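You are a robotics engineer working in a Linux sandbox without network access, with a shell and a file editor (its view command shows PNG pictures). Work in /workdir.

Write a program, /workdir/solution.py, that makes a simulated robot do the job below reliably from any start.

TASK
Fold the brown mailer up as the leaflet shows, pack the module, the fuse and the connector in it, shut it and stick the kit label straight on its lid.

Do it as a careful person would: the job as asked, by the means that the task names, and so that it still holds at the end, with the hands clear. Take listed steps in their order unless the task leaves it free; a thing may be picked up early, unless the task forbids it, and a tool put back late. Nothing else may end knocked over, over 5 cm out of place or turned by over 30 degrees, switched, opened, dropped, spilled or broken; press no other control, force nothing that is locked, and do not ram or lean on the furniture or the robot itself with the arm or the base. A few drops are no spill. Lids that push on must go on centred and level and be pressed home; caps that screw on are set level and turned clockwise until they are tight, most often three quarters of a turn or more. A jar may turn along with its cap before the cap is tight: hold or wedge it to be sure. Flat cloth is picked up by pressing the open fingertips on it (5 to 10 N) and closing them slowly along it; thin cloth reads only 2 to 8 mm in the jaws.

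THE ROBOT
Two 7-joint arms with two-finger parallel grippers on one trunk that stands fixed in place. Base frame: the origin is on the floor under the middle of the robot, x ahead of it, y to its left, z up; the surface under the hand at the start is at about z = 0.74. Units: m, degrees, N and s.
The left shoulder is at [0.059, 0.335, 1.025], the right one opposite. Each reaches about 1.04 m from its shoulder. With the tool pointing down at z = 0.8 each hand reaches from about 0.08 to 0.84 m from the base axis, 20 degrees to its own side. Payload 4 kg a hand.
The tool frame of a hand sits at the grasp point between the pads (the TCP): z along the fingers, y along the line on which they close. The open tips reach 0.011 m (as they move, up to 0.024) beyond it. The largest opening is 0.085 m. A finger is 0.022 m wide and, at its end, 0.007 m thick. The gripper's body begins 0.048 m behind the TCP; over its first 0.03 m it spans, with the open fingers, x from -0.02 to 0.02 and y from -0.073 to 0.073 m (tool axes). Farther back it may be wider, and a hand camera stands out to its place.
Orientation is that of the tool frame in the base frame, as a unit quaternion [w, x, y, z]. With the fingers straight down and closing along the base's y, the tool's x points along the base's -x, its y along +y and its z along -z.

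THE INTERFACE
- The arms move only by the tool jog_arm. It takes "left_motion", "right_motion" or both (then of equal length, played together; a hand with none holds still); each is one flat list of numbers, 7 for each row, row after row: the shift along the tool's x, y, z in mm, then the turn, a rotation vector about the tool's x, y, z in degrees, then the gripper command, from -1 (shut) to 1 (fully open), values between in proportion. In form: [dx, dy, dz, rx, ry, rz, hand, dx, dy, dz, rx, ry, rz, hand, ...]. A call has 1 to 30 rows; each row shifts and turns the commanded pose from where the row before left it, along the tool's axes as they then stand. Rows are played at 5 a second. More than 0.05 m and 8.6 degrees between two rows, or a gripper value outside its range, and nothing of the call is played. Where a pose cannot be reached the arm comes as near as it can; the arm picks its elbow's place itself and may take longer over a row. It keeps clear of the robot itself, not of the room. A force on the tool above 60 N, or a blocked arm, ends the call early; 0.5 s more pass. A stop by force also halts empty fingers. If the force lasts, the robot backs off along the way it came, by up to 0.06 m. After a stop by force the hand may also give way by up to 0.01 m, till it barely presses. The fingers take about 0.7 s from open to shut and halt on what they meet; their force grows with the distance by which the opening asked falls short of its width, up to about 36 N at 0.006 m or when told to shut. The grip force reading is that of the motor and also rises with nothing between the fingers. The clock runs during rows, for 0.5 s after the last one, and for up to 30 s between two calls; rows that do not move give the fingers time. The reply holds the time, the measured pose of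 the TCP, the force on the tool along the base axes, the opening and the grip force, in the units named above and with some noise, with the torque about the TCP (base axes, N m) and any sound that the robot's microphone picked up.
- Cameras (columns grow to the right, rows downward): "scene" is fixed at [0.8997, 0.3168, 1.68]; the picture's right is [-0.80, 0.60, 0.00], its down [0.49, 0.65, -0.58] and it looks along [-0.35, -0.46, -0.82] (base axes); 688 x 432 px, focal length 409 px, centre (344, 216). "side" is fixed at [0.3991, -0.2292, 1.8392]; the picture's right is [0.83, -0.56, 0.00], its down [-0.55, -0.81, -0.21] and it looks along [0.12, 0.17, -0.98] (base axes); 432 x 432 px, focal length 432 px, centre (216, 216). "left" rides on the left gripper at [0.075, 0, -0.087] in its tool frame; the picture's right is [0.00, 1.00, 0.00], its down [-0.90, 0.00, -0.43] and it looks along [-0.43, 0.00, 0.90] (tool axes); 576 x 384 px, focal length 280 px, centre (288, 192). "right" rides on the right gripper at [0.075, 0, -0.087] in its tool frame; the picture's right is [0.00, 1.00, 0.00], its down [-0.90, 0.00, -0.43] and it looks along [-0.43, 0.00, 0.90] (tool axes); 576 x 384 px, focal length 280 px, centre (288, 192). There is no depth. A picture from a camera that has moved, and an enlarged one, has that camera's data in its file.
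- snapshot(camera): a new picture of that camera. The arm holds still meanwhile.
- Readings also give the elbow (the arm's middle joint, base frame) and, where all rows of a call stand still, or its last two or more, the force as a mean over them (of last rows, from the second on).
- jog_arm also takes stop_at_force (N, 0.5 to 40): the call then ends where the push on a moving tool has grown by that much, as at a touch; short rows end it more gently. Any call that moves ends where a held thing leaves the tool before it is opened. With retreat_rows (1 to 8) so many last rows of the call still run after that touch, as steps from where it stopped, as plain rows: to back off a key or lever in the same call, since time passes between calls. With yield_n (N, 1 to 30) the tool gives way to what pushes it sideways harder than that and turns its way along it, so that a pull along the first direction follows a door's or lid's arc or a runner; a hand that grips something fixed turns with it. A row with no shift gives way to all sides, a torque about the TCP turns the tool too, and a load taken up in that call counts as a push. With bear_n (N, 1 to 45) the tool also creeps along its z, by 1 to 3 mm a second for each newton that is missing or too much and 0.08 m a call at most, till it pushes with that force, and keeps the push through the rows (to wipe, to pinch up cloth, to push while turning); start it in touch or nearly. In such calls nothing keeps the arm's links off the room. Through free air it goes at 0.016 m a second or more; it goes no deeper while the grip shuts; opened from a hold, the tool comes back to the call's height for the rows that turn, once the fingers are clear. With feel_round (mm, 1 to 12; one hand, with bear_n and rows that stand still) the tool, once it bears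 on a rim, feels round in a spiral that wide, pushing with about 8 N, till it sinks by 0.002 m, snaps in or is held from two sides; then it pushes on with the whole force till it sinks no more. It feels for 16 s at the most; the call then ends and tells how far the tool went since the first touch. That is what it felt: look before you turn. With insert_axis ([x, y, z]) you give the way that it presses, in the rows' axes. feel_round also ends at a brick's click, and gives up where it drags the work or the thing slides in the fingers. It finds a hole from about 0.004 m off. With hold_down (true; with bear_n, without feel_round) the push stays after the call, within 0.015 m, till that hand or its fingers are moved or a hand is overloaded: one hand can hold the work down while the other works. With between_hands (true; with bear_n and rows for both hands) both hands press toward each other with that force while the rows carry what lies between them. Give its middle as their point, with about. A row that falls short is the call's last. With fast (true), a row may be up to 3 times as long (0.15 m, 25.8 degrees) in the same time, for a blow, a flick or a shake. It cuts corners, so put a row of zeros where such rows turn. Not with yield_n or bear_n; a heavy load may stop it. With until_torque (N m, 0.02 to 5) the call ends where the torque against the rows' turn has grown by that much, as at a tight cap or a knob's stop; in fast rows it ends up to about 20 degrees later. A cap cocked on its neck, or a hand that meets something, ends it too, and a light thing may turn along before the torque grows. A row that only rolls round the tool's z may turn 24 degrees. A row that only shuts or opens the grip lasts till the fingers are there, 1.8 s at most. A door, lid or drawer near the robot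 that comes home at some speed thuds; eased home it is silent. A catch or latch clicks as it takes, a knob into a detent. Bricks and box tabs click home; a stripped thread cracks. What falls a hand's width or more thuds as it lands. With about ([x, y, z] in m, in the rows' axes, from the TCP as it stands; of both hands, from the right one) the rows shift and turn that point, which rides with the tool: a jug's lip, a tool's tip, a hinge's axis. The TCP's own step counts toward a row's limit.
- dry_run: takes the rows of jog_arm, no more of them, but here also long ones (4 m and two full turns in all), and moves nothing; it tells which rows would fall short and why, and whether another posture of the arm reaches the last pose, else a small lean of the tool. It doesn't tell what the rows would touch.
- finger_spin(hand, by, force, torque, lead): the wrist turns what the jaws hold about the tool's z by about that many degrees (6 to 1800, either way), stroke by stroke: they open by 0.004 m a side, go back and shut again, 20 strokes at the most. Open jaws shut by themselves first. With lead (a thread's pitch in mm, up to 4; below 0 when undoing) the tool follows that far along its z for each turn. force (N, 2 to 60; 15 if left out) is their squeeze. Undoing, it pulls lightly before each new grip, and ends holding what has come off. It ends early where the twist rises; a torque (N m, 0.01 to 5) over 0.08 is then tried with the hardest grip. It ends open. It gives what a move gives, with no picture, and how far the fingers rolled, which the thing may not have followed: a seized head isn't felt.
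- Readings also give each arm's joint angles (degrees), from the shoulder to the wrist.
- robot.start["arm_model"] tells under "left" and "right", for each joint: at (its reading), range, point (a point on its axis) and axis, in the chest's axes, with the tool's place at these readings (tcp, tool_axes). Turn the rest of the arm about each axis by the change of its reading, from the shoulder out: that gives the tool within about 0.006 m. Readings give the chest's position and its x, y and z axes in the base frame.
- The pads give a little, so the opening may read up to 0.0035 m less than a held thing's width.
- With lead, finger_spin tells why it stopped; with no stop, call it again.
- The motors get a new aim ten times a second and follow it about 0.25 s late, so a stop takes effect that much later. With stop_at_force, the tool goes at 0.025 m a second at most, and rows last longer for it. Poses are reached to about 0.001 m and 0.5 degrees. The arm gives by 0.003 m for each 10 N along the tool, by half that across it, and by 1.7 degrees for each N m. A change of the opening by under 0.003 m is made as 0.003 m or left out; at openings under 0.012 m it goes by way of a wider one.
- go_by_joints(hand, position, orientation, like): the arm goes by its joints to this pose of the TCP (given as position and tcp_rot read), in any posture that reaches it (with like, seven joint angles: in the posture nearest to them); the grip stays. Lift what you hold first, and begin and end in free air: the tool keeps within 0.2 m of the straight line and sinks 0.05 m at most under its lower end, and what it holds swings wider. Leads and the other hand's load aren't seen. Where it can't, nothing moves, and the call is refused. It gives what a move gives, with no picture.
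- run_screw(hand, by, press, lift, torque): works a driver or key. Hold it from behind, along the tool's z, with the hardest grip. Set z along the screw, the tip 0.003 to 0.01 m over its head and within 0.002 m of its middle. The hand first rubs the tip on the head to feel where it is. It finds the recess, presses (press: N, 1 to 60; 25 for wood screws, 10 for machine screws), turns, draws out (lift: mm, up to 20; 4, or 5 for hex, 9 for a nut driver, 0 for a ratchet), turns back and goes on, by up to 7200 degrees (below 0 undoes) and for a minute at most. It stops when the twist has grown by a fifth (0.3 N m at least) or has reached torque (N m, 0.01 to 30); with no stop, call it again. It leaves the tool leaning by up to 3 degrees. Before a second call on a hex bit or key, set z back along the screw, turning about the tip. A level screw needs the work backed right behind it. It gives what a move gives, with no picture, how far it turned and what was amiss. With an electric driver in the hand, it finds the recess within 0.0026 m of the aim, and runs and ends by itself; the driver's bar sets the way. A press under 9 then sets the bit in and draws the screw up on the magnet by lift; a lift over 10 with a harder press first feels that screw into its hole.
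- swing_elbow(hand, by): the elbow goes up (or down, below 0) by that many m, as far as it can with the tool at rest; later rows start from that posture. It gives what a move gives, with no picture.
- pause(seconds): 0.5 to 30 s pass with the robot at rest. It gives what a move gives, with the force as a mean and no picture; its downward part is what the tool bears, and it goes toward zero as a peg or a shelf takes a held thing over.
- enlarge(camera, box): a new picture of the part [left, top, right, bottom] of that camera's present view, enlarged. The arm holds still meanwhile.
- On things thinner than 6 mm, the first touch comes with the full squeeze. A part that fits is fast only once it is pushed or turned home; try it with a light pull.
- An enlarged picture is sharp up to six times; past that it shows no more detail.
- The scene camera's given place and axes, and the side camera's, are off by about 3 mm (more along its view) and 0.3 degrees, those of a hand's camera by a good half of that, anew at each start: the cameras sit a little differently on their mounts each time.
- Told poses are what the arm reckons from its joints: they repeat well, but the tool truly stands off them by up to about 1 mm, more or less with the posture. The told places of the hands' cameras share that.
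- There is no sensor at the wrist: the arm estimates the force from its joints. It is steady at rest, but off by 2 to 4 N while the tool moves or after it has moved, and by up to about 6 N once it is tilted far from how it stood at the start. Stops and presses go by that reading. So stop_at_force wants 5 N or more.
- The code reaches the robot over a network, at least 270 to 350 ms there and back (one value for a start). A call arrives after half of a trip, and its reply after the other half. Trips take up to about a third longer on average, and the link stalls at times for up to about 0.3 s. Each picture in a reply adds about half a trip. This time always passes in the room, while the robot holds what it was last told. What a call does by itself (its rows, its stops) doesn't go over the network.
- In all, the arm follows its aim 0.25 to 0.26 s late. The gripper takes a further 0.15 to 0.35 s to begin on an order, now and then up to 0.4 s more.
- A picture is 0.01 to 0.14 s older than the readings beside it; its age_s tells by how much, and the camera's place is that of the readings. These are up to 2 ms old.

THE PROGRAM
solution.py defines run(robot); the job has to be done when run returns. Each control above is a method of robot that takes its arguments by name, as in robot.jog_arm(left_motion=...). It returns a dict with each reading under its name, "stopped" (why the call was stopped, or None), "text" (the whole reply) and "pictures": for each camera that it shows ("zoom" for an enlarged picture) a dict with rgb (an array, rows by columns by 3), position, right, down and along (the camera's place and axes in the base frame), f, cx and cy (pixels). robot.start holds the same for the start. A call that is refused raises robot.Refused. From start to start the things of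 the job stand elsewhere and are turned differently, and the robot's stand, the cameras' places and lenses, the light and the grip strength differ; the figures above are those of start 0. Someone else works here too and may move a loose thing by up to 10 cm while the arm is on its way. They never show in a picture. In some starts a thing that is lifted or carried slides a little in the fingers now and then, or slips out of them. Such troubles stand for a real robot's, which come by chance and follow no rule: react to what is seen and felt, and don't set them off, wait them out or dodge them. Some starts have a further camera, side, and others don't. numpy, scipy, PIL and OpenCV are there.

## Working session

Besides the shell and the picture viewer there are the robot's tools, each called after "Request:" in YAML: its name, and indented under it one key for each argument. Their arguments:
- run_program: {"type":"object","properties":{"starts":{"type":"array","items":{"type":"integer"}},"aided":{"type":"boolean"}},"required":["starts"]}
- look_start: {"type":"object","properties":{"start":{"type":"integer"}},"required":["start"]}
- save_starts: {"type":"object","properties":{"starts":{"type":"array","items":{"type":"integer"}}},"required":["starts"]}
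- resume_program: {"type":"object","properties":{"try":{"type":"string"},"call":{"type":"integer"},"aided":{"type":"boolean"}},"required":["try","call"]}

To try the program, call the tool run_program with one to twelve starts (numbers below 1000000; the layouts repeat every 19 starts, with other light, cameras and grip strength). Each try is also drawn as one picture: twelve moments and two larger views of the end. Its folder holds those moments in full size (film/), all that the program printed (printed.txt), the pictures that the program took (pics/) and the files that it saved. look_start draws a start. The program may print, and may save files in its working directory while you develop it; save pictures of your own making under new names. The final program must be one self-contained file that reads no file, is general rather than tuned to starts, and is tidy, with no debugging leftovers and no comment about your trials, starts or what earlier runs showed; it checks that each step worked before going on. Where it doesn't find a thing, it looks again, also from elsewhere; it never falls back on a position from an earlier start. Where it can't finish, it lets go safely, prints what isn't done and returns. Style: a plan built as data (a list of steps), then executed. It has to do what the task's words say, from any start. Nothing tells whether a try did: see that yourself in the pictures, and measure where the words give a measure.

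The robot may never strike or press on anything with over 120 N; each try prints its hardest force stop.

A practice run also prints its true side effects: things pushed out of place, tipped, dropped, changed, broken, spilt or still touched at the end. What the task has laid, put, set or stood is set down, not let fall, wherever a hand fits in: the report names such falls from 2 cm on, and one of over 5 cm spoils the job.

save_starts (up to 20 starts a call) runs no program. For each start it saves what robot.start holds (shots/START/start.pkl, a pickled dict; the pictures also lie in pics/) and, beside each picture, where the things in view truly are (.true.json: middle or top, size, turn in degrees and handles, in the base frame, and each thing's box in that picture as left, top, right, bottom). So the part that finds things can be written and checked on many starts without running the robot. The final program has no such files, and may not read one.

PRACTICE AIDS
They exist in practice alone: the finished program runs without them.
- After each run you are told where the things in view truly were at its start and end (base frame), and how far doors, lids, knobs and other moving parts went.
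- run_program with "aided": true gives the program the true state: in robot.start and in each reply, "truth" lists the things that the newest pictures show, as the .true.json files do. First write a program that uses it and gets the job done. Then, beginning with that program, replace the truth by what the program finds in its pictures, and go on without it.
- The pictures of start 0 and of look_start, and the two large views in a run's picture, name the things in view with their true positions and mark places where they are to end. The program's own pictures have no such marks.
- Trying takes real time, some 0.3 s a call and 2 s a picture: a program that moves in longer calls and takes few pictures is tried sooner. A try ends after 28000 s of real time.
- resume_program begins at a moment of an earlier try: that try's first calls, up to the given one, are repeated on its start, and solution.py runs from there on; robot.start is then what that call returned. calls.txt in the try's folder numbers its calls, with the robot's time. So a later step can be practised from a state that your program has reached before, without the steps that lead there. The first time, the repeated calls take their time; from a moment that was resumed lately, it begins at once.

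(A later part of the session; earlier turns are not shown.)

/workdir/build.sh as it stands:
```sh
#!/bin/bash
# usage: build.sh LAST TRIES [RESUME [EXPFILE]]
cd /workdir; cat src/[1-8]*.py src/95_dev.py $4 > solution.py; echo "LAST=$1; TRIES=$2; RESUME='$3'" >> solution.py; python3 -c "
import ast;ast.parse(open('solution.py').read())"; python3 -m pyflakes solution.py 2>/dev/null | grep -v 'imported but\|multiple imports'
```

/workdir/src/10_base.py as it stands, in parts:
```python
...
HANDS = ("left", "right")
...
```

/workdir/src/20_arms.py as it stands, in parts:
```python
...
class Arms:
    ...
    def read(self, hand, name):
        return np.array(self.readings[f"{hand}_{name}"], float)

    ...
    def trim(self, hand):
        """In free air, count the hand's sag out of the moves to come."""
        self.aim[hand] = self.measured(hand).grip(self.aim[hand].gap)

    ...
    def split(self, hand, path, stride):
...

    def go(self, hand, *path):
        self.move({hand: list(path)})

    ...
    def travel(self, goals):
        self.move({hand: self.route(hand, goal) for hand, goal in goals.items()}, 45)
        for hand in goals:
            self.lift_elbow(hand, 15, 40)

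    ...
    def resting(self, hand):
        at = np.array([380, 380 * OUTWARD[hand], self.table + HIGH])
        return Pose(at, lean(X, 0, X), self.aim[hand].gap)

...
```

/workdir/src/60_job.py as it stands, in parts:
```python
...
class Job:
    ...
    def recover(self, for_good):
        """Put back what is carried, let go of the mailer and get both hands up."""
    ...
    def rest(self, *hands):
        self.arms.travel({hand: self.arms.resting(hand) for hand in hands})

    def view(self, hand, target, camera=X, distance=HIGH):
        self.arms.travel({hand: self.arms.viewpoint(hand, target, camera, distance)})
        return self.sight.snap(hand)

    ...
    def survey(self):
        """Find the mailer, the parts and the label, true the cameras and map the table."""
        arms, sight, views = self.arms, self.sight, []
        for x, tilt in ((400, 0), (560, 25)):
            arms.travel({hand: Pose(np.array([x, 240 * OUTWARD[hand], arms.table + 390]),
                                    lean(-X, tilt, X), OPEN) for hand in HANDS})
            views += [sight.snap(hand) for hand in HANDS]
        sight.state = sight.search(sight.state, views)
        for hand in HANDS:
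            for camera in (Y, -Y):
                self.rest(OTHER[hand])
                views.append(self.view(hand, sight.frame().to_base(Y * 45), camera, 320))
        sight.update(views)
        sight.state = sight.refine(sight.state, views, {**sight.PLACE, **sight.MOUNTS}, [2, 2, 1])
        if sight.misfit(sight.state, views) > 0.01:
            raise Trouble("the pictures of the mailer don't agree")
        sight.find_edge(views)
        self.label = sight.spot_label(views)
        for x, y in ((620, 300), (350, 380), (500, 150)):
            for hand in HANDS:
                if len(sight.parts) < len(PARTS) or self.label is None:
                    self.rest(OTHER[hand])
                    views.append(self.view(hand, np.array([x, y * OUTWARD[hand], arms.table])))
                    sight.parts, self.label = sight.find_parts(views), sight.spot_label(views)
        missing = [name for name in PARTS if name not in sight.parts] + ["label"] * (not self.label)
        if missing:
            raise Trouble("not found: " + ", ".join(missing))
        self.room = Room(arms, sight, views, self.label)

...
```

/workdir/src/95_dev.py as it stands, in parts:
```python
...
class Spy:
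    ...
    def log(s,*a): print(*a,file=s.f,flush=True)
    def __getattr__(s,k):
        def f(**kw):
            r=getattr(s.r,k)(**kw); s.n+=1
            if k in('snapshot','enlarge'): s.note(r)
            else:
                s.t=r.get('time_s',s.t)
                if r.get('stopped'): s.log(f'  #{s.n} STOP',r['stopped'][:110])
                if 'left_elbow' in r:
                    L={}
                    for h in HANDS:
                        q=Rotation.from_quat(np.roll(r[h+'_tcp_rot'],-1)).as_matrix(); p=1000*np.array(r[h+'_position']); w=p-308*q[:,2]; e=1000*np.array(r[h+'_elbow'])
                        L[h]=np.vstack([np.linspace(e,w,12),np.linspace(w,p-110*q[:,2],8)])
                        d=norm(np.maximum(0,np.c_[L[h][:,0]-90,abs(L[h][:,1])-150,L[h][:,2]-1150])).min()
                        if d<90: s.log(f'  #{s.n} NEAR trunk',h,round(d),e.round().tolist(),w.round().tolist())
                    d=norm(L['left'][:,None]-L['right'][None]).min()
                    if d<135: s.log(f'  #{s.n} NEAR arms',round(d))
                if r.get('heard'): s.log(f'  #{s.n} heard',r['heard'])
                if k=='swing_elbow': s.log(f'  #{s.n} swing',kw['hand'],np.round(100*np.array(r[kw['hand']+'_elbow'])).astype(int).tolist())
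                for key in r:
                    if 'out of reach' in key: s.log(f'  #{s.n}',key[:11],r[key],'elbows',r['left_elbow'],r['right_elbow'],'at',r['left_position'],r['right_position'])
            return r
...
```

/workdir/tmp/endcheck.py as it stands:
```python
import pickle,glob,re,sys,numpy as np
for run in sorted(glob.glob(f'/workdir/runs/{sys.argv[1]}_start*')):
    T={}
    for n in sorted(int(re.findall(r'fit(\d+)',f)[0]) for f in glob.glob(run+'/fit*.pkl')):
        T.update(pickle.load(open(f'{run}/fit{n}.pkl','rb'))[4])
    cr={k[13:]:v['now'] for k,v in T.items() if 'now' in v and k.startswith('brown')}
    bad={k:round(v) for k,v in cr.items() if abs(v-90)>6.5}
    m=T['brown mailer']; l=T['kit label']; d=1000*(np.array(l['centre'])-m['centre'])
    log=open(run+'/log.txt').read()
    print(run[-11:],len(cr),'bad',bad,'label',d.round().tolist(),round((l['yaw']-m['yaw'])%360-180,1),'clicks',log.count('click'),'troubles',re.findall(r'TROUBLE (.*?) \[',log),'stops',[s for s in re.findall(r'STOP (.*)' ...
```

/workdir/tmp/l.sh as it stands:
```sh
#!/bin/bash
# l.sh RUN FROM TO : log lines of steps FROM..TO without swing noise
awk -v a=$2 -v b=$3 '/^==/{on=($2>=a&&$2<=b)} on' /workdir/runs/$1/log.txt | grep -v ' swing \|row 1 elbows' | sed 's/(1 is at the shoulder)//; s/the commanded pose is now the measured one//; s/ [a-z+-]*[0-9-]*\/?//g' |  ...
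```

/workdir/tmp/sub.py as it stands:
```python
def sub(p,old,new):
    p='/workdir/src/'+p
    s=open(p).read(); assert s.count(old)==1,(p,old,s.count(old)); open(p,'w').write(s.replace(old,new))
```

```bash
cd /workdir; python3 tmp/endcheck.py 088; tmp/l.sh 088_start52 0 0 220; tmp/l.sh 088_start47 0 0 220
```

```text
088_start43 16 bad {} label [1.0, -1.0, 58.0] 0.0 clicks 4 troubles ["the fuse isn't in the fingers"] stops [] short 0 trunk 0 end
088_start44 16 bad {} label [-3.0, -3.0, 58.0] 1.0 clicks 4 troubles ["the connector isn't in the fingers"] stops [] short 0 trunk 0 end
088_start47 16 bad {} label [2.0, -3.0, 58.0] 1.0 clicks 4 troubles ["the left hand can't reach its pose"] stops [] short 6 trunk 0 end
088_start50 16 bad {} label [-1.0, -1.0, 58.0] 0.0 clicks 4 troubles [] stops [] short 0 trunk 0 end
088_start51 16 bad {} label [0.0, 0.0, 58.0] 1.0 clicks 4 troubles [] stops [] short 0 trunk 0 end
088_start52 16 bad {} label [-1.0, 0.0, 58.0] -1.0 clicks 4 troubles ["the left hand can't reach its pose"] stops [] short 6 trunk 0 end
088_start53 16 bad {} label [-2.0, -3.0, 58.0] 1.0 clicks 4 troubles [] stops [] short 0 trunk 0 end
088_start54 16 bad {} label [-4.0, 3.0, 58.0] 0.0 clicks 4 troubles [] stops [] short 0 trunk 0 end
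088_start55 16 bad {} label [1.0, 2.0, 58.0] 1.0 clicks 4 troubles ["the module isn't in the fingers"] stops [] short 0 trunk 0 end
088_start56 16 bad {} label [-1.0, -2.0, 58.0] 2.0 clicks 4 troubles ["the connector isn't in the fingers"] stops [] short 0 trunk 0 end
088_start57 16 bad {} label [1.0, -1.0, 58.0] 1.0 clicks 4 troubles [] stops [] short 0 trunk 0 end
088_start60 16 bad {} label [-1.0, 1.0, 58.0] 0.0 clicks 4 troubles [] stops [] short 0 trunk 0 end
== 0 find the mailer, the parts and the label #0 t=0 [19, 58, 134] [16, -24, 142]
  #8 left hand o row 14 (row 14: joint 1 at its end ; short by 0.011 m and 3.0 degrees) elbows [0.378, 0.3419, 1.3011] [0.089, -0.325, 1.4451] at [0.5598, 0.0963, 1.0753] [0.3806, -0.3794, 1.0301]
  #10 left hand o row 1 (row 1: joint 1 at its end ; short by 0.012 m and 4.0 degrees) elbows [0.3979, 0.3449, 1.276] [0.089, -0.325, 1.4451] at [0.5603, 0.0946, 1.074] [0.3808, -0.3793, 1.03]
  #12 left hand o row 1 (row 1: joint 1 at its end ; short by 0.012 m and 4.0 degrees) elbows [0.388, 0.3441, 1.2881] [0.089, -0.325, 1.4451] at [0.5616, 0.0948, 1.0745] [0.3808, -0.3793, 1.03]
  #14 left hand o row 1 (row 1: joint 1 at its end ; short by 0.012 m and 4.0 degrees) elbows [0.3868, 0.3461, 1.2902] [0.089, -0.325, 1.4451] at [0.5622, 0.0942, 1.0745] [0.3808, -0.3793, 1.03]
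  #16 left hand o row 1 (row 1: joint 1 at its end ; short by 0.025 m and 8.0 degrees) elbows [0.3872, 0.345, 1.289] [0.089, -0.325, 1.4451] at [0.5632, 0.0936, 1.0735] [0.3808, -0.3793, 1.03]
  #18 left hand o row 1 (row 1: joint 1 at its end ; short by 0.02 m and 7.0 degrees) elbows [0.3881, 0.344, 1.2891] [0.089, -0.325, 1.4451] at [0.564, 0.0932, 1.0735] [0.3808, -0.3793, 1.03]
  #18 TROUBLE the left hand can't reach its pose ['survey', 'view', 'travel', 'move']
  #43 lrlrllrr (533,72,249) err -0.2 -0.2 -0.1 mis 0
  parts {'module': [693.0, 404.0], 'connector': [434.0, 284.0], 'fuse': [500.0, 380.0]} edge 350.0
== 0 find the mailer, the parts and the label #0 t=0 [29, 51, 132] [27, -37, 139]
  #8 left hand o row 12 (row 12: joint 1 at its end ; short by 0.029 m and 7.0 degrees) elbows [0.3568, 0.343, 1.3231] [0.085, -0.343, 1.445] at [0.4602, 0.0544, 1.089] [0.3799, -0.3798, 1.0295]
  #10 left hand o row 1 (row 1: joint 1 at its end ; short by 0.027 m and 7.0 degrees) elbows [0.348, 0.3409, 1.332] [0.085, -0.3431, 1.4449] at [0.4603, 0.0535, 1.0894] [0.3799, -0.3798, 1.0295]
  #12 left hand o row 1 (row 1: joint 1 at its end ; short by 0.027 m and 7.0 degrees) elbows [0.348, 0.34, 1.3318] [0.085, -0.3431, 1.4449] at [0.4604, 0.0521, 1.0894] [0.3799, -0.3798, 1.0295]
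  #14 left hand o row 1 (row 1: joint 1 at its end ; short by 0.026 m and 7.0 degrees) elbows [0.3471, 0.3399, 1.332] [0.085, -0.3431, 1.4449] at [0.4603, 0.0521, 1.0895] [0.3798, -0.3798, 1.0295]
  #16 left hand o row 1 (row 1: joint 1 at its end ; short by 0.026 m and 7.0 degrees) elbows [0.347, 0.342, 1.333] [0.085, -0.3431, 1.4449] at [0.4606, 0.0513, 1.0896] [0.3799, -0.3798, 1.0295]
  #18 left hand o row 1 (row 1: joint 1 at its end ; short by 0.026 m and 6.0 degrees) elbows [0.3473, 0.3421, 1.332] [0.085, -0.3431, 1.4449] at [0.4605, 0.051, 1.0898] [0.3798, -0.3798, 1.0295]
  #18 TROUBLE the left hand can't reach its pose ['survey', 'view', 'travel', 'move']
  #41 lrlrllrr (461,-43,141) err -0.1 -1.4 -0.4 mis 0
  parts {'connector': [555.0, 176.0], 'module': [499.0, 314.0], 'fuse': [395.0, 311.0]} edge 250.0
```

```bash
cd /workdir; python3 - <<'E'
import pickle
st=pickle.load(open('shots/0/start.pkl','rb'))
m=st['arm_model']['left']
for k in m: print(k,m[k])
print(st['arm_model']['right']['range'])
E
cat > exp/a.py <<'E'
def EXP(job):
    arms=job.arms; c0=arms.call
    job.log('start',[arms.read(h,'joint angles').round().tolist() for h in HANDS])
    def call(control,**kw):
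        c0(control,**kw); job.log(control,[k for k in kw if 'motion' in k] or kw,[arms.read(h,'joint angles').round().astype(int).tolist() for h in HANDS])
    arms.call=call
    for _ in range(2):
        try: job.survey(); break
        except Trouble as e: job.log('TROUBLE',e); job.recover(False)
E
./build.sh 0 2 '' exp/a.py
```

```text
at [-6.86, 27.18, -37.05, 81.31, 16.37, 76.95, 149.18]
range [[-175.0, 175.0], [-126.0, 126.0], [-175.0, 175.0], [2.0, 145.0], [-175.0, 175.0], [-117.0, 117.0], [-175.0, 175.0]]
point [[0.06, 0.33, -0.1284], [0.0594, 0.3353, 0.0], [0.154, 0.3531, 0.1872], [0.2466, 0.3591, 0.3761], [0.4182, 0.2496, 0.3307], [0.5067, 0.1966, 0.3068], [0.5066, 0.1964, 0.1394]]
axis [[0.0, 0.0, -1.0], [-0.1194, 0.9928, 0.0], [0.4535, 0.0545, 0.8896], [0.4368, 0.8564, -0.2752], [0.8365, -0.4993, -0.2259], [0.5124, 0.8588, -0.0006], [-0.0003, -0.0005, -1.0]]
slides [False, False, False, False, False, False, False]
tcp [0.5065, 0.1963, -0.0027]
tool_axes [[-1.0, 0.0, 0.0003], [0.0, 1.0, -0.0005], [-0.0003, -0.0005, -1.0]]
[[-175.0, 175.0], [-126.0, 126.0], [-175.0, 175.0], [2.0, 145.0], [-175.0, 175.0], [-117.0, 117.0], [-175.0, 175.0]]
```

Request:
run_program:
  starts: [52]
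  aided: true

```text
start 52: the program ran to its end; ended at 78 s after 42 calls; force stops 0; side effects: none; picture: runs/089_start52/film.png
truly, at the start (base frame, m): brown mailer middle [0.533, 0.072, 0.741], turned -111.0 degrees; module middle [0.692, 0.407, 0.749], turned 132.0 degrees; brown mailer inside top [0.537, 0.071, 0.743], turned -111.0 degrees; fuse middle [0.501, 0.385, 0.75], turned 21.0 degrees; connector middle [0.438, 0.29, 0.751], turned 9.0 degrees; kit label middle [0.447, -0.357, 0.815], turned -109.0 degrees; brown mailer right front ear middle [0.414, -0.002, 0.741], turned to -0.0 degrees (shut 90.0, open 0.0); brown mailer right wall top middle [0.478, -0.07, 0.741], turned to 0.0 degrees (shut 90.0, open 0.0); brown mailer right outer wall middle [0.49, -0.04, 0.741], turned to -0.0 degrees (shut 90.0, open 0.0); brown mailer right inner wall middle [0.466, -0.099, 0.741], turned to 0.0 degrees (shut 90.0, open 0.0); brown mailer front wall middle [0.454, 0.103, 0.741], turned to 0.0 degrees (shut 90.0, open 0.0); brown mailer left front ear middle [0.496, 0.208, 0.741], turned to -0.0 degrees (shut 90.0, open 0.0); brown mailer right back ear middle [0.571, -0.063, 0.741], turned to 0.0 degrees (shut 90.0, open 0.0); brown mailer left inner wall middle [0.6, 0.244, 0.741], turned to 0.0 degrees (shut 90.0, open 0.0); brown mailer back wall middle [0.613, 0.041, 0.741], turned to -0.0 degrees (shut 90.0, open 0.0); brown mailer left wall top middle [0.589, 0.214, 0.741], turned to 0.0 degrees (shut 90.0, open 0.0)
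truly, at the end (base frame, m): brown mailer middle [0.533, 0.072, 0.741], turned -111.0 degrees; module middle [0.692, 0.407, 0.749], turned 132.0 degrees; brown mailer inside top [0.537, 0.071, 0.743], turned -111.0 degrees; fuse middle [0.501, 0.385, 0.75], turned 21.0 degrees; connector middle [0.438, 0.29, 0.751], turned 9.0 degrees; kit label middle [0.447, -0.357, 0.815], turned -109.0 degrees; label feeder middle [0.492, -0.373, 0.777], turned -109.0 degrees; brown mailer left front ear middle [0.496, 0.208, 0.741], turned to -0.0 degrees (shut 90.0, open 0.0); brown mailer left inner wall middle [0.6, 0.244, 0.741], turned to 0.0 degrees (shut 90.0, open 0.0); brown mailer left wall top middle [0.589, 0.214, 0.741], turned to 0.0 degrees (shut 90.0, open 0.0); brown mailer left outer wall middle [0.577, 0.184, 0.741], turned to -0.0 degrees (shut 90.0, open 0.0); brown mailer front wall middle [0.454, 0.103, 0.741], turned to 0.0 degrees (shut 90.0, open 0.0); brown mailer right inner wall middle [0.466, -0.099, 0.741], turned to 0.0 degrees (shut 90.0, open 0.0); green plug middle [0.456, -0.688, 0.746], turned -90.0 degrees; brown mailer right wall top middle [0.478, -0.07, 0.741], turned to 0.0 degrees (shut 90.0, open 0.0)
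truly, parts that move: brown mailer right front ear turns from 90 (shut) to 0 (open) degrees: -0 at the start, -0 to -0 on the way, -0 at the end; brown mailer right wall top turns from 90 (shut) to 0 (open) degrees: 0 at the start, 0 to 0 on the way, 0 at the end; brown mailer right outer wall turns from 90 (shut) to 0 (open) degrees: -0 at the start, -0 to -0 on the way, -0 at the end; brown mailer right inner wall turns from 90 (shut) to 0 (open) degrees: 0 at the start, 0 to 0 on the way, 0 at the end; brown mailer front wall turns from 90 (shut) to 0 (open) degrees: 0 at the start, 0 to 0 on the way, 0 at the end; brown mailer left front ear turns from 90 (shut) to 0 (open) degrees: -0 at the start, -0 to -0 on the way, -0 at the end; brown mailer right back ear turns from 90 (shut) to 0 (open) degrees: 0 at the start, 0 to 0 on the way, 0 at the end; brown mailer left inner wall turns from 90 (shut) to 0 (open) degrees: 0 at the start, 0 to 0 on the way, 0 at the end
```

```bash
cd /workdir; cut -c1-150 runs/089_start52/log.txt | grep -v 'left hand o'
```

```text
start [[116.0, -43.0, 70.0, 96.0, 40.0, 99.0, 136.0], [45.0, 18.0, 1.0, 80.0, -0.0, 82.0, 136.0]]
jog_arm ['left_motion', 'right_motion'] [[136, -8, 116, 87, 7, 89, -20], [37, 5, 25, 87, -2, 89, -12]]
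jog_arm ['left_motion', 'right_motion'] [[144, -14, 120, 88, 23, 63, -27], [40, 9, 32, 87, -1, 60, -9]]
jog_arm ['right_motion'] [[144, -14, 120, 88, 23, 63, -27], [23, 3, 35, 107, -2, 70, 12]]
jog_arm ['left_motion'] [[175, -55, 88, 56, 61, 109, -128], [23, 3, 35, 107, -2, 70, 12]]
  #9 swing left [39, 34, 129]
swing_elbow {'hand': 'left', 'by': 0.3} [[175, -52, 95, 56, 55, 106, -126], [23, 3, 35, 107, -2, 70, 12]]
jog_arm ['left_motion'] [[176, -52, 95, 56, 55, 106, -127], [23, 3, 35, 107, -2, 70, 12]]
  #11 swing left [39, 34, 129]
swing_elbow {'hand': 'left', 'by': 0.3} [[176, -52, 95, 56, 55, 106, -127], [23, 3, 35, 107, -2, 70, 12]]
jog_arm ['left_motion'] [[175, -52, 95, 56, 55, 106, -128], [23, 3, 35, 107, -2, 70, 12]]
  #13 swing left [39, 35, 129]
swing_elbow {'hand': 'left', 'by': 0.3} [[175, -52, 95, 56, 55, 106, -128], [23, 3, 35, 107, -2, 70, 12]]
jog_arm ['left_motion'] [[175, -52, 95, 56, 55, 106, -129], [23, 3, 35, 107, -2, 70, 12]]
  #15 swing left [39, 34, 129]
swing_elbow {'hand': 'left', 'by': 0.3} [[175, -52, 95, 56, 55, 106, -128], [23, 3, 35, 107, -2, 70, 12]]
jog_arm ['left_motion'] [[176, -52, 95, 55, 55, 106, -129], [23, 3, 35, 107, -2, 70, 12]]
  #17 swing left [39, 34, 129]
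swing_elbow {'hand': 'left', 'by': 0.3} [[176, -52, 95, 55, 55, 106, -129], [23, 3, 35, 107, -2, 70, 12]]
jog_arm ['left_motion'] [[176, -53, 95, 55, 56, 106, -130], [23, 3, 35, 107, -2, 70, 12]]
TROUBLE the left hand can't reach its pose
jog_arm ['left_motion'] [[118, -60, 57, 108, 50, 106, -61], [23, 3, 35, 107, -2, 70, 12]]
  #20 swing left [8, 36, 144]
swing_elbow {'hand': 'left', 'by': 0.3} [[106, -6, 113, 108, 5, 69, 6], [23, 3, 35, 107, -2, 70, 12]]
jog_arm ['right_motion'] [[106, -6, 113, 108, 5, 69, 6], [23, 3, 35, 107, -2, 70, 12]]
jog_arm ['left_motion', 'right_motion'] [[129, -10, 106, 88, 9, 88, -24], [34, 5, 22, 86, -2, 89, -12]]
jog_arm ['left_motion', 'right_motion'] [[138, -16, 112, 89, 26, 62, -30], [36, 10, 27, 87, 0, 61, -10]]
jog_arm ['right_motion'] [[138, -15, 112, 89, 26, 62, -30], [20, 3, 31, 107, -2, 70, 12]]
jog_arm ['left_motion'] [[175, -54, 90, 56, 59, 108, -129], [20, 3, 31, 107, -2, 70, 12]]
  #30 swing left [39, 34, 129]
swing_elbow {'hand': 'left', 'by': 0.3} [[176, -52, 96, 56, 54, 106, -127], [20, 3, 31, 107, -2, 70, 12]]
jog_arm ['left_motion'] [[176, -52, 96, 55, 55, 105, -128], [20, 3, 31, 107, -2, 70, 12]]
  #32 swing left [39, 34, 129]
swing_elbow {'hand': 'left', 'by': 0.3} [[176, -52, 96, 55, 55, 105, -128], [20, 3, 31, 107, -2, 70, 12]]
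jog_arm ['left_motion'] [[176, -52, 96, 55, 54, 105, -129], [20, 3, 31, 107, -2, 70, 12]]
  #34 swing left [39, 34, 129]
swing_elbow {'hand': 'left', 'by': 0.3} [[176, -52, 96, 55, 54, 105, -129], [20, 3, 31, 107, -2, 70, 12]]
jog_arm ['left_motion'] [[175, -52, 94, 56, 56, 106, -129], [20, 3, 31, 107, -2, 70, 12]]
  #36 swing left [39, 34, 129]
swing_elbow {'hand': 'left', 'by': 0.3} [[175, -52, 94, 56, 56, 106, -129], [20, 3, 31, 107, -2, 70, 12]]
jog_arm ['left_motion'] [[175, -52, 95, 55, 56, 106, -130], [20, 3, 31, 107, -2, 70, 12]]
  #38 swing left [39, 34, 129]
swing_elbow {'hand': 'left', 'by': 0.3} [[175, -52, 95, 55, 56, 106, -130], [20, 3, 31, 107, -2, 70, 12]]
jog_arm ['left_motion'] [[176, -52, 95, 55, 56, 106, -130], [20, 3, 31, 107, -2, 70, 12]]
TROUBLE the left hand can't reach its pose
jog_arm ['left_motion'] [[117, -58, 59, 108, 49, 105, -59], [20, 3, 31, 107, -2, 70, 12]]
  #41 swing left [8, 41, 144]
swing_elbow {'hand': 'left', 'by': 0.3} [[96, -13, 95, 108, 14, 71, -6], [20, 3, 31, 107, -2, 70, 12]]
jog_arm ['right_motion'] [[96, -13, 95, 108, 14, 71, -6], [20, 3, 31, 107, -2, 70, 12]]
```

```bash
cd /workdir; python3 - <<'E'
import pickle,glob,numpy as np
for f in sorted(glob.glob('shots/*/start.pkl'),key=lambda f:int(f.split('/')[1])):
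    st=pickle.load(open(f,'rb'))
    print(f.split('/')[1],*[(np.round(st[h+'_joint angles']).astype(int).tolist(),np.round(100*np.array(st[h+'_position'])).astype(int).tolist()) for h in ('left','right')])
E
grep -h "at its end\|short by" runs/08[58]*/log.txt | sed 's/.*(row [0-9]*: //; s/; short.*//' | sort | uniq -c; grep -n "go_by_joints" -r exp tmp/*.py dev src_075 | head
```

```text
0 ([-7, 27, -37, 81, 16, 77, 149], [51, 20, 102]) ([-26, 27, -54, 89, 22, 76, 149], [48, -25, 102])
1 ([22, 20, 46, 92, -15, 74, -154], [48, 41, 102]) ([18, 23, -21, 79, 8, 79, 141], [45, -8, 104])
2 ([14, 22, -25, 78, 9, 82, 141], [45, 10, 107]) ([24, 32, 57, 83, -27, 79, -146], [53, -41, 101])
3 ([-27, 28, -59, 85, 24, 81, 147], [48, 25, 104]) ([-17, 28, -52, 78, 22, 84, 146], [50, -21, 106])
4 ([4, 36, 44, 76, -25, 77, -140], [55, 51, 98]) ([41, 19, -4, 88, 1, 73, 135], [38, -3, 102])
5 ([30, 32, 68, 87, -30, 81, -141], [51, 41, 101]) ([3, 34, -35, 78, 20, 74, 141], [53, -13, 98])
6 ([-26, 18, -40, 93, 12, 74, 163], [46, 30, 103]) ([43, 20, -3, 86, 1, 74, 135], [38, -2, 103])
7 ([6, 13, 28, 86, -6, 82, -158], [45, 44, 108]) ([36, 17, -8, 90, 2, 73, 136], [37, -5, 103])
8 ([-35, 25, -65, 83, 23, 86, 150], [47, 28, 108]) ([-9, 30, -46, 77, 21, 82, 144], [51, -18, 104])
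9 ([-18, 20, -37, 90, 12, 74, 160], [47, 27, 103]) ([4, 22, -36, 84, 13, 79, 140], [44, -12, 105])
10 ([2, 32, -33, 80, 18, 73, 144], [52, 15, 98]) ([-23, 34, -54, 83, 28, 77, 147], [53, -26, 100])
11 ([-7, 17, -24, 81, 7, 83, 164], [48, 26, 108]) ([11, 21, -27, 79, 10, 82, 142], [45, -11, 107])
12 ([23, 39, 65, 75, -35, 87, -141], [56, 43, 102]) ([38, 17, -7, 82, 2, 81, 135], [37, -3, 107])
13 ([-33, 36, -68, 82, 33, 84, 145], [51, 28, 103]) ([0, 35, -40, 78, 22, 76, 140], [53, -14, 99])
14 ([-44, 31, -77, 92, 30, 81, 144], [45, 30, 104]) ([36, 17, -9, 89, 3, 74, 135], [37, -4, 103])
15 ([-8, 23, -33, 80, 12, 80, 155], [50, 22, 105]) ([-14, 29, -48, 80, 21, 81, 146], [50, -21, 104])
16 ([-10, 28, 33, 77, -15, 80, -137], [48, 58, 103]) ([46, 20, 0, 80, 0, 80, 135], [38, -1, 106])
17 ([-4, 20, -22, 84, 8, 77, 161], [49, 24, 104]) ([-19, 34, -57, 86, 29, 75, 139], [50, -21, 99])
18 ([-40, 31, -73, 92, 30, 80, 143], [46, 29, 103]) ([1, 32, -35, 79, 18, 75, 144], [52, -15, 99])
     12 joint 1 at its end (1 is at the shoulder)
      3 joint 4, 6 at its end (1 is at the shoulder)
```

Request:
save_starts:
  starts: [100,101,102,103,104,105,106,107,108,109,110,111,112,113,114,115,116,117,118,119]

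```text
shots/100: start.pkl, pics/000_scene.true.json, pics/000_right.true.json, pics/000_left.true.json, pics/000_side.true.json
shots/101: start.pkl, pics/000_scene.true.json, pics/000_right.true.json, pics/000_left.true.json, pics/000_side.true.json
shots/102: start.pkl, pics/000_scene.true.json, pics/000_right.true.json, pics/000_left.true.json, pics/000_side.true.json
shots/103: start.pkl, pics/000_scene.true.json, pics/000_right.true.json, pics/000_left.true.json, pics/000_side.true.json
shots/104: start.pkl, pics/000_scene.true.json, pics/000_right.true.json, pics/000_left.true.json, pics/000_side.true.json
shots/105: start.pkl, pics/000_scene.true.json, pics/000_right.true.json, pics/000_left.true.json, pics/000_side.true.json
shots/106: start.pkl, pics/000_scene.true.json, pics/000_right.true.json, pics/000_left.true.json, pics/000_side.true.json
shots/107: start.pkl, pics/000_scene.true.json, pics/000_right.true.json, pics/000_left.true.json, pics/000_side.true.json
shots/108: start.pkl, pics/000_scene.true.json, pics/000_right.true.json, pics/000_left.true.json, pics/000_side.true.json
shots/109: start.pkl, pics/000_scene.true.json, pics/000_right.true.json, pics/000_left.true.json, pics/000_side.true.json
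shots/110: start.pkl, pics/000_scene.true.json, pics/000_right.true.json, pics/000_left.true.json, pics/000_side.true.json
shots/111: start.pkl, pics/000_scene.true.json, pics/000_right.true.json, pics/000_left.true.json, pics/000_side.true.json
shots/112: start.pkl, pics/000_scene.true.json, pics/000_right.true.json, pics/000_left.true.json, pics/000_side.true.json
shots/113: start.pkl, pics/000_scene.true.json, pics/000_right.true.json, pics/000_left.true.json, pics/000_side.true.json
shots/114: start.pkl, pics/000_scene.true.json, pics/000_right.true.json, pics/000_left.true.json, pics/000_side.true.json
shots/115: start.pkl, pics/000_scene.true.json, pics/000_right.true.json, pics/000_left.true.json, pics/000_side.true.json
shots/116: start.pkl, pics/000_scene.true.json, pics/000_right.true.json, pics/000_left.true.json, pics/000_side.true.json
shots/117: start.pkl, pics/000_scene.true.json, pics/000_right.true.json, pics/000_left.true.json, pics/000_side.true.json
shots/118: start.pkl, pics/000_scene.true.json, pics/000_right.true.json, pics/000_left.true.json, pics/000_side.true.json
shots/119: start.pkl, pics/000_scene.true.json, pics/000_right.true.json, pics/000_left.true.json, pics/000_side.true.json
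```

Request:
save_starts:
  starts: [120,121,122,123,124,125,126,127,128,129,130,131,132,133,134,135,136,137,138,139]

```text
shots/120: start.pkl, pics/000_scene.true.json, pics/000_right.true.json, pics/000_left.true.json, pics/000_side.true.json
shots/121: start.pkl, pics/000_scene.true.json, pics/000_right.true.json, pics/000_left.true.json, pics/000_side.true.json
shots/122: start.pkl, pics/000_scene.true.json, pics/000_right.true.json, pics/000_left.true.json, pics/000_side.true.json
shots/123: start.pkl, pics/000_scene.true.json, pics/000_right.true.json, pics/000_left.true.json, pics/000_side.true.json
shots/124: start.pkl, pics/000_scene.true.json, pics/000_right.true.json, pics/000_left.true.json, pics/000_side.true.json
shots/125: start.pkl, pics/000_scene.true.json, pics/000_right.true.json, pics/000_left.true.json, pics/000_side.true.json
shots/126: start.pkl, pics/000_scene.true.json, pics/000_right.true.json, pics/000_left.true.json, pics/000_side.true.json
shots/127: start.pkl, pics/000_scene.true.json, pics/000_right.true.json, pics/000_left.true.json, pics/000_side.true.json
shots/128: start.pkl, pics/000_scene.true.json, pics/000_right.true.json, pics/000_left.true.json, pics/000_side.true.json
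shots/129: start.pkl, pics/000_scene.true.json, pics/000_right.true.json, pics/000_left.true.json, pics/000_side.true.json
shots/130: start.pkl, pics/000_scene.true.json, pics/000_right.true.json, pics/000_left.true.json, pics/000_side.true.json
shots/131: start.pkl, pics/000_scene.true.json, pics/000_right.true.json, pics/000_left.true.json, pics/000_side.true.json
shots/132: start.pkl, pics/000_scene.true.json, pics/000_right.true.json, pics/000_left.true.json, pics/000_side.true.json
shots/133: start.pkl, pics/000_scene.true.json, pics/000_right.true.json, pics/000_left.true.json, pics/000_side.true.json
shots/134: start.pkl, pics/000_scene.true.json, pics/000_right.true.json, pics/000_left.true.json, pics/000_side.true.json
shots/135: start.pkl, pics/000_scene.true.json, pics/000_right.true.json, pics/000_left.true.json, pics/000_side.true.json
shots/136: start.pkl, pics/000_scene.true.json, pics/000_right.true.json, pics/000_left.true.json, pics/000_side.true.json
shots/137: start.pkl, pics/000_scene.true.json, pics/000_right.true.json, pics/000_left.true.json, pics/000_side.true.json
shots/138: start.pkl, pics/000_scene.true.json, pics/000_right.true.json, pics/000_left.true.json, pics/000_side.true.json
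shots/139: start.pkl, pics/000_scene.true.json, pics/000_right.true.json, pics/000_left.true.json, pics/000_side.true.json
```

Request:
save_starts:
  starts: [500140,500141,500142,500143,500144,500145,500146,500147,500148,500149,500150,500151,500152,500153,500154,500155,500156,500157,500158,500159]

```text
shots/500140: start.pkl, pics/000_scene.true.json, pics/000_right.true.json, pics/000_left.true.json, pics/000_side.true.json
shots/500141: start.pkl, pics/000_scene.true.json, pics/000_right.true.json, pics/000_left.true.json, pics/000_side.true.json
shots/500142: start.pkl, pics/000_scene.true.json, pics/000_right.true.json, pics/000_left.true.json, pics/000_side.true.json
shots/500143: start.pkl, pics/000_scene.true.json, pics/000_right.true.json, pics/000_left.true.json, pics/000_side.true.json
shots/500144: start.pkl, pics/000_scene.true.json, pics/000_right.true.json, pics/000_left.true.json, pics/000_side.true.json
shots/500145: start.pkl, pics/000_scene.true.json, pics/000_right.true.json, pics/000_left.true.json, pics/000_side.true.json
shots/500146: start.pkl, pics/000_scene.true.json, pics/000_right.true.json, pics/000_left.true.json, pics/000_side.true.json
shots/500147: start.pkl, pics/000_scene.true.json, pics/000_right.true.json, pics/000_left.true.json, pics/000_side.true.json
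shots/500148: start.pkl, pics/000_scene.true.json, pics/000_right.true.json, pics/000_left.true.json, pics/000_side.true.json
shots/500149: start.pkl, pics/000_scene.true.json, pics/000_right.true.json, pics/000_left.true.json, pics/000_side.true.json
shots/500150: start.pkl, pics/000_scene.true.json, pics/000_right.true.json, pics/000_left.true.json, pics/000_side.true.json
shots/500151: start.pkl, pics/000_scene.true.json, pics/000_right.true.json, pics/000_left.true.json, pics/000_side.true.json
shots/500152: start.pkl, pics/000_scene.true.json, pics/000_right.true.json, pics/000_left.true.json, pics/000_side.true.json
shots/500153: start.pkl, pics/000_scene.true.json, pics/000_right.true.json, pics/000_left.true.json, pics/000_side.true.json
shots/500154: start.pkl, pics/000_scene.true.json, pics/000_right.true.json, pics/000_left.true.json, pics/000_side.true.json
shots/500155: start.pkl, pics/000_scene.true.json, pics/000_right.true.json, pics/000_left.true.json, pics/000_side.true.json
shots/500156: start.pkl, pics/000_scene.true.json, pics/000_right.true.json, pics/000_left.true.json, pics/000_side.true.json
shots/500157: start.pkl, pics/000_scene.true.json, pics/000_right.true.json, pics/000_left.true.json, pics/000_side.true.json
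shots/500158: start.pkl, pics/000_scene.true.json, pics/000_right.true.json, pics/000_left.true.json, pics/000_side.true.json
shots/500159: start.pkl, pics/000_scene.true.json, pics/000_right.true.json, pics/000_left.true.json, pics/000_side.true.json
```

```bash
cd /workdir; python3 - <<'E'
import pickle,glob,numpy as np
P=[];H=[]
for f in sorted(glob.glob('shots/*/start.pkl'),key=lambda f:int(f.split('/')[1])):
    st=pickle.load(open(f,'rb'))
    for h in ('left','right'):
        j=np.round(st[h+'_joint angles']).astype(int); P.append(np.r_[st[h+'_position'],st[h+'_tcp_rot']]*[1,1 if h=='left' else -1,1,1,1,1,1])
        if j[1]<0 or abs(j[0])>60 or abs(j[2])>85 or abs(j[4])>60 or j[5]<40 or abs(j[6])>170: print(f.split('/')[1],h,j.tolist(),np.round(100*np.array(st[h+'_position'])).astype(int).tolist(),st[h+'_elbow'])
    H.append(st['chest position'])
print(np.min(P,0).round(2),np.max(P,0).round(2)); print(np.min(H,0),np.max(H,0),len(H))
E
```

```text
101 left [-45, 38, -86, 93, 38, 85, 137] [45, 30, 103] [0.2279, 0.517, 1.3622]
105 right [-48, 38, -90, 93, 38, 88, 137] [45, -31, 104] [0.2208, -0.5269, 1.36]
107 left [-46, 39, -93, 88, 39, 93, 135] [45, 30, 107] [0.234, 0.527, 1.3539]
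116 right [118, -38, 77, 93, 37, 95, 140] [42, -34, 108] [0.189, -0.548, 1.3611]
135 right [-44, 37, -86, 90, 37, 87, 137] [46, -29, 104] [0.232, -0.5102, 1.364]
500158 right [-51, 35, -90, 90, 35, 90, 141] [44, -32, 107] [0.2011, -0.5211, 1.372]
[ 0.36 -0.05  0.98 -0.   -0.    1.   -0.  ] [0.57 0.61 1.09 0.   0.   1.   0.  ]
[-3.0000e-04 -2.0000e-04  1.0245e+00] [2.0000e-04 3.0000e-04 1.0251e+00] 79
```

```bash
cd /workdir; python3 - <<'E'
exec(open('tmp/sub.py').read())
sub('20_arms.py','''    def go(self, hand, *path):''','''    def unwind(self, hand):
        """Change posture if the shoulder's joints have wound up towards their ends."""
        if abs(self.read(hand, "joint angles")[[0, 2]]).max() > 80:
            self.call("go_by_joints", hand=hand, like=[0, 5, 0, 105, 0, 70, 0],
                      position=self.read(hand, "position").tolist(),
                      orientation=self.read(hand, "tcp_rot").tolist())
            self.trim(hand)

    def go(self, hand, *path):''')
sub('60_job.py','''        self.arms.travel({hand: self.arms.resting(hand) for hand in hands})
''','''        self.arms.travel({hand: self.arms.resting(hand) for hand in hands})
        for hand in hands:
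            with suppress(Trouble):
                self.arms.unwind(hand)
''')
sub('60_job.py','''        arms, sight, views = self.arms, self.sight, []
''','''        arms, sight, views = self.arms, self.sight, []
        self.rest(*HANDS)
''')
sub('95_dev.py',"                if r.get('heard'):","""                for h in HANDS:
                    J=np.array(r.get(h+'_joint angles',[0]*7))
                    if k=='go_by_joints' and h==kw['hand'] or abs(J[[0,2,4,6]]).max()>168 or abs(J[0])>120: s.log(f'  #{s.n} JOINTS',k,h,J.round().astype(int).tolist())
                if r.get('heard'):""")
E
./build.sh 0 2 '' exp/a.py
```

```text
(no output)
```

Request:
run_program:
  starts: [52,116]
  aided: true

```text
start 52: the program ran to its end; ended at 54 s after 21 calls; force stops 0; side effects: none; picture: runs/093_start52/film.png
truly, at the start (base frame, m): brown mailer middle [0.533, 0.072, 0.741], turned -111.0 degrees; module middle [0.692, 0.407, 0.749], turned 132.0 degrees; brown mailer inside top [0.537, 0.071, 0.743], turned -111.0 degrees; fuse middle [0.501, 0.385, 0.75], turned 21.0 degrees; connector middle [0.438, 0.29, 0.751], turned 9.0 degrees; kit label middle [0.447, -0.357, 0.815], turned -109.0 degrees; brown mailer right front ear middle [0.414, -0.002, 0.741], turned to -0.0 degrees (shut 90.0, open 0.0); brown mailer right wall top middle [0.478, -0.07, 0.741], turned to 0.0 degrees (shut 90.0, open 0.0); brown mailer right outer wall middle [0.49, -0.04, 0.741], turned to -0.0 degrees (shut 90.0, open 0.0); brown mailer right inner wall middle [0.466, -0.099, 0.741], turned to 0.0 degrees (shut 90.0, open 0.0); brown mailer front wall middle [0.454, 0.103, 0.741], turned to 0.0 degrees (shut 90.0, open 0.0); brown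 mailer left front ear middle [0.496, 0.208, 0.741], turned to -0.0 degrees (shut 90.0, open 0.0); brown mailer right back ear middle [0.571, -0.063, 0.741], turned to 0.0 degrees (shut 90.0, open 0.0); brown mailer left inner wall middle [0.6, 0.244, 0.741], turned to 0.0 degrees (shut 90.0, open 0.0); brown mailer back wall middle [0.613, 0.041, 0.741], turned to -0.0 degrees (shut 90.0, open 0.0); brown mailer left wall top middle [0.589, 0.214, 0.741], turned to 0.0 degrees (shut 90.0, open 0.0)
truly, at the end (base frame, m): brown mailer middle [0.533, 0.072, 0.741], turned -111.0 degrees; module middle [0.692, 0.407, 0.749], turned 132.0 degrees; brown mailer inside top [0.537, 0.071, 0.743], turned -111.0 degrees; fuse middle [0.501, 0.385, 0.75], turned 21.0 degrees; connector middle [0.438, 0.29, 0.751], turned 9.0 degrees; kit label middle [0.447, -0.357, 0.815], turned -109.0 degrees; brown mailer back wall middle [0.613, 0.041, 0.741], turned to -0.0 degrees (shut 90.0, open 0.0); brown mailer right outer wall middle [0.49, -0.04, 0.741], turned to -0.0 degrees (shut 90.0, open 0.0); brown mailer right back ear middle [0.571, -0.063, 0.741], turned to 0.0 degrees (shut 90.0, open 0.0); brown mailer front wall middle [0.454, 0.103, 0.741], turned to 0.0 degrees (shut 90.0, open 0.0); brown mailer right wall top middle [0.478, -0.07, 0.741], turned to 0.0 degrees (shut 90.0, open 0.0); brown mailer lid middle [0.691, 0.011, 0.741], turned to -0.0 degrees (shut 90.0, open 0.0); brown mailer right front ear middle [0.414, -0.002, 0.741], turned to -0.0 degrees (shut 90.0, open 0.0); brown mailer left back ear middle [0.652, 0.146, 0.741], turned to 0.0 degrees (shut 90.0, open 0.0); brown mailer left outer wall middle [0.577, 0.184, 0.741], turned to -0.0 degrees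 (shut 90.0, open 0.0); brown mailer left front ear middle [0.496, 0.208, 0.741], turned to -0.0 degrees (shut 90.0, open 0.0)
truly, parts that move: brown mailer right front ear turns from 90 (shut) to 0 (open) degrees: -0 at the start, -0 to -0 on the way, -0 at the end; brown mailer right wall top turns from 90 (shut) to 0 (open) degrees: 0 at the start, 0 to 0 on the way, 0 at the end; brown mailer right outer wall turns from 90 (shut) to 0 (open) degrees: -0 at the start, -0 to -0 on the way, -0 at the end; brown mailer right inner wall turns from 90 (shut) to 0 (open) degrees: 0 at the start, 0 to 0 on the way, 0 at the end; brown mailer front wall turns from 90 (shut) to 0 (open) degrees: 0 at the start, 0 to 0 on the way, 0 at the end; brown mailer left front ear turns from 90 (shut) to 0 (open) degrees: -0 at the start, -0 to -0 on the way, -0 at the end; brown mailer right back ear turns from 90 (shut) to 0 (open) degrees: 0 at the start, 0 to 0 on the way, 0 at the end; brown mailer left inner wall turns from 90 (shut) to 0 (open) degrees: 0 at the start, 0 to 0 on the way, 0 at the end

start 116: the program ran to its end; ended at 57 s after 22 calls; force stops 0; side effects: none; picture: runs/093_start116/film.png
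truly, at the start (base frame, m): brown mailer middle [0.5, -0.209, 0.741], turned -83.0 degrees; module middle [0.655, 0.1, 0.749], turned -85.0 degrees; brown mailer inside top [0.504, -0.209, 0.743], turned -83.0 degrees; fuse middle [0.736, 0.083, 0.75], turned -93.0 degrees; connector middle [0.541, 0.092, 0.751], turned 179.0 degrees; kit label middle [0.569, -0.433, 0.815], turned -128.0 degrees; brown mailer left inner wall middle [0.479, -0.026, 0.741], turned to 0.0 degrees (shut 90.0, open 0.0); brown mailer left wall top middle [0.483, -0.058, 0.741], turned to 0.0 degrees (shut 90.0, open 0.0); brown mailer right front ear middle [0.43, -0.33, 0.741], turned to -0.0 degrees (shut 90.0, open 0.0); brown mailer right outer wall middle [0.514, -0.328, 0.741], turned to -0.0 degrees (shut 90.0, open 0.0); brown mailer left back ear middle [0.571, -0.088, 0.741], turned to 0.0 degrees (shut 90.0, open 0.0); brown mailer left outer wall middle [0.486, -0.09, 0.741], turned to -0.0 degrees (shut 90.0, open 0.0); brown mailer right wall top middle [0.518, -0.36, 0.741], turned to 0.0 degrees (shut 90.0, open 0.0); brown mailer right inner wall middle [0.522, -0.392, 0.741], turned to 0.0 degrees (shut 90.0, open 0.0); brown mailer front wall middle [0.416, -0.219, 0.741], turned to 0.0 degrees (shut 90.0, open 0.0); brown mailer left lid wing middle [0.658, -0.089, 0.741], turned to 0.0 degrees (shut 90.0, open 0.0)
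truly, at the end (base frame, m): brown mailer middle [0.5, -0.209, 0.741], turned -83.0 degrees; module middle [0.655, 0.1, 0.749], turned -85.0 degrees; brown mailer inside top [0.504, -0.209, 0.743], turned -83.0 degrees; fuse middle [0.736, 0.083, 0.75], turned -93.0 degrees; connector middle [0.541, 0.092, 0.751], turned 179.0 degrees; kit label middle [0.569, -0.433, 0.815], turned -128.0 degrees; brown mailer back wall middle [0.586, -0.199, 0.741], turned to -0.0 degrees (shut 90.0, open 0.0); brown mailer right back ear middle [0.597, -0.311, 0.741], turned to 0.0 degrees (shut 90.0, open 0.0); brown mailer left back ear middle [0.571, -0.088, 0.741], turned to 0.0 degrees (shut 90.0, open 0.0); brown mailer lid middle [0.669, -0.189, 0.741], turned to -0.0 degrees (shut 90.0, open 0.0); brown mailer right outer wall middle [0.514, -0.328, 0.741], turned to -0.0 degrees (shut 90.0, open 0.0); brown mailer left outer wall middle [0.486, -0.09, 0.741], turned to -0.0 degrees (shut 90.0, open 0.0); brown mailer front wall middle [0.416, -0.219, 0.741], turned to 0.0 degrees (shut 90.0, open 0.0); brown mailer right wall top middle [0.518, -0.36, 0.741], turned to 0.0 degrees (shut 90.0, open 0.0); brown mailer left wall top middle [0.483, -0.058, 0.741], turned to 0.0 degrees (shut 90.0, open 0.0); brown mailer right lid wing middle [0.681, -0.289, 0.741], turned to 0.0 degrees (shut 90.0, open 0.0)
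truly, parts that move: brown mailer left inner wall turns from 90 (shut) to 0 (open) degrees: 0 at the start, 0 to 0 on the way, 0 at the end; brown mailer left wall top turns from 90 (shut) to 0 (open) degrees: 0 at the start, 0 to 0 on the way, 0 at the end; brown mailer right front ear turns from 90 (shut) to 0 (open) degrees: -0 at the start, -0 to -0 on the way, -0 at the end; brown mailer right outer wall turns from 90 (shut) to 0 (open) degrees: -0 at the start, -0 to -0 on the way, -0 at the end; brown mailer left back ear turns from 90 (shut) to 0 (open) degrees: 0 at the start, 0 to 0 on the way, 0 at the end; brown mailer left outer wall turns from 90 (shut) to 0 (open) degrees: -0 at the start, -0 to -0 on the way, -0 at the end; brown mailer right wall top turns from 90 (shut) to 0 (open) degrees: 0 at the start, 0 to 0 on the way, 0 at the end; brown mailer right inner wall turns from 90 (shut) to 0 (open) degrees: 0 at the start, 0 to 0 on the way, 0 at the end
```

```bash
cd /workdir; for r in runs/090*; do cut -c1-150 $r/log.txt | grep -v 'left hand o'; head -4 $r/calls.txt; done
```

```text
cut: 'runs/090*/log.txt': No such file or directory
head: cannot open 'runs/090*/calls.txt' for reading: No such file or directory
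```

```bash
cd /workdir; for r in runs/093*; do cut -c1-150 $r/log.txt | grep -v 'left hand o'; head -4 $r/calls.txt; done
```

```text
start [[-0.0, 33.0, -39.0, 75.0, 21.0, 78.0, 142.0], [118.0, -38.0, 77.0, 93.0, 37.0, 95.0, 140.0]]
jog_arm ['left_motion', 'right_motion'] [[-13, 4, -4, 106, 0, 70, 9], [110, -5, 118, 108, 5, 70, 6]]
  #2 JOINTS go_by_joints right [1, 4, 11, 106, -1, 70, 10]
go_by_joints {'hand': 'right', 'like': [0, 5, 0, 105, 0, 70, 0], 'position': [0.3794, -0.3799, 1.029], 'orientation': [-0.001, 1.0, -0.002, 0.0]} [[-1
jog_arm ['left_motion', 'right_motion'] [[2, 6, -14, 85, 1, 89, -16], [14, 5, -1, 86, 0, 89, -15]]
jog_arm ['left_motion', 'right_motion'] [[3, 10, -13, 86, 10, 61, -18], [14, 9, 0, 86, 7, 60, -16]]
jog_arm ['right_motion'] [[3, 10, -13, 86, 10, 61, -18], [-3, 4, 7, 106, 0, 70, 10]]
jog_arm ['left_motion'] [[49, 46, 4, 36, -3, 88, -136], [-3, 4, 7, 106, 0, 70, 10]]
jog_arm ['right_motion'] [[49, 46, 4, 36, -3, 88, -136], [-3, 4, 7, 106, 0, 70, 10]]
jog_arm ['left_motion'] [[49, 61, 2, 2, 1, 118, -88], [-3, 4, 7, 106, 0, 70, 10]]
  #14 swing left [31, 6, 123]
swing_elbow {'hand': 'left', 'by': 0.3} [[49, 61, 2, 2, 1, 118, -88], [-3, 4, 7, 106, 0, 70, 10]]
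jog_arm ['left_motion'] [[44, 46, -11, 36, 8, 88, 40], [-3, 4, 7, 106, 0, 70, 10]]
jog_arm ['left_motion'] [[4, 3, 15, 107, -1, 70, 10], [-3, 4, 7, 106, 0, 70, 10]]
jog_arm ['right_motion'] [[5, 3, 15, 107, -1, 70, 10], [7, 27, -12, 69, 6, 84, 71]]
jog_arm ['left_motion'] [[5, 3, 15, 107, -1, 70, 10], [7, 27, -12, 69, 6, 84, 71]]
jog_arm ['right_motion'] [[5, 3, 15, 107, -1, 70, 10], [30, 27, 27, 70, -11, 85, -95]]
  #22 lrlrllrr (500,-209,277) err -0.3 -0.1 -0.3 mis 0
1 5.5 s jog_arm
2 11.7 s go_by_joints
3 14.1 s jog_arm
4 14.4 s snapshot
start [[116.0, -43.0, 70.0, 96.0, 40.0, 99.0, 136.0], [45.0, 18.0, 1.0, 80.0, -0.0, 82.0, 136.0]]
jog_arm ['left_motion', 'right_motion'] [[104, -6, 110, 107, 6, 71, 4], [20, 4, 32, 106, -2, 71, 12]]
  #2 JOINTS go_by_joints left [-6, 4, 4, 106, 0, 71, 10]
go_by_joints {'hand': 'left', 'like': [0, 5, 0, 105, 0, 70, 0], 'position': [0.3796, 0.38, 1.0304], 'orientation': [0.002, 1.0, 0.002, -0.001]} [[-6, 
jog_arm ['left_motion', 'right_motion'] [[8, 5, -7, 85, 1, 89, -16], [32, 5, 19, 86, -2, 89, -13]]
jog_arm ['left_motion', 'right_motion'] [[9, 10, -6, 86, 8, 61, -17], [35, 9, 26, 87, 0, 60, -10]]
jog_arm ['right_motion'] [[9, 9, -6, 86, 8, 60, -17], [19, 3, 30, 107, -2, 70, 12]]
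jog_arm ['left_motion'] [[32, 40, 10, 46, -7, 95, -115], [19, 3, 30, 107, -2, 70, 12]]
jog_arm ['right_motion'] [[32, 40, 10, 46, -7, 94, -114], [19, 3, 30, 107, -2, 70, 12]]
jog_arm ['left_motion'] [[19, 42, -24, 46, 16, 95, 54], [19, 3, 30, 107, -2, 70, 12]]
jog_arm ['left_motion'] [[-13, 4, -4, 106, 0, 70, 9], [19, 3, 30, 107, -2, 70, 12]]
jog_arm ['right_motion'] [[-13, 4, -4, 106, 0, 70, 9], [38, 41, 4, 44, -3, 90, 55]]
jog_arm ['left_motion'] [[-13, 4, -4, 106, 0, 70, 9], [38, 41, 4, 44, -3, 90, 55]]
jog_arm ['right_motion'] [[-13, 4, -4, 106, 0, 70, 9], [50, 43, 37, 46, -26, 92, -114]]
  #20 swing right [26, -13, 134]
  #20 right hand  row 1 elbows [0.086, 0.3419, 1.445] [0.255, -0.1251, 1.3361] at [0.3811, 0.3802, 1.0311] [0.5531, 0.038, 1.0613]
swing_elbow {'hand': 'right', 'by': 0.3} [[-13, 4, -4, 106, 0, 70, 9], [48, 42, 30, 45, -21, 92, -117]]
  #21 lrlrllrr (533,72,249) err -0.2 -0.3 -0.1 mis 0
1 5.5 s jog_arm
2 11.5 s go_by_joints
3 14.0 s jog_arm
4 14.4 s snapshot
```

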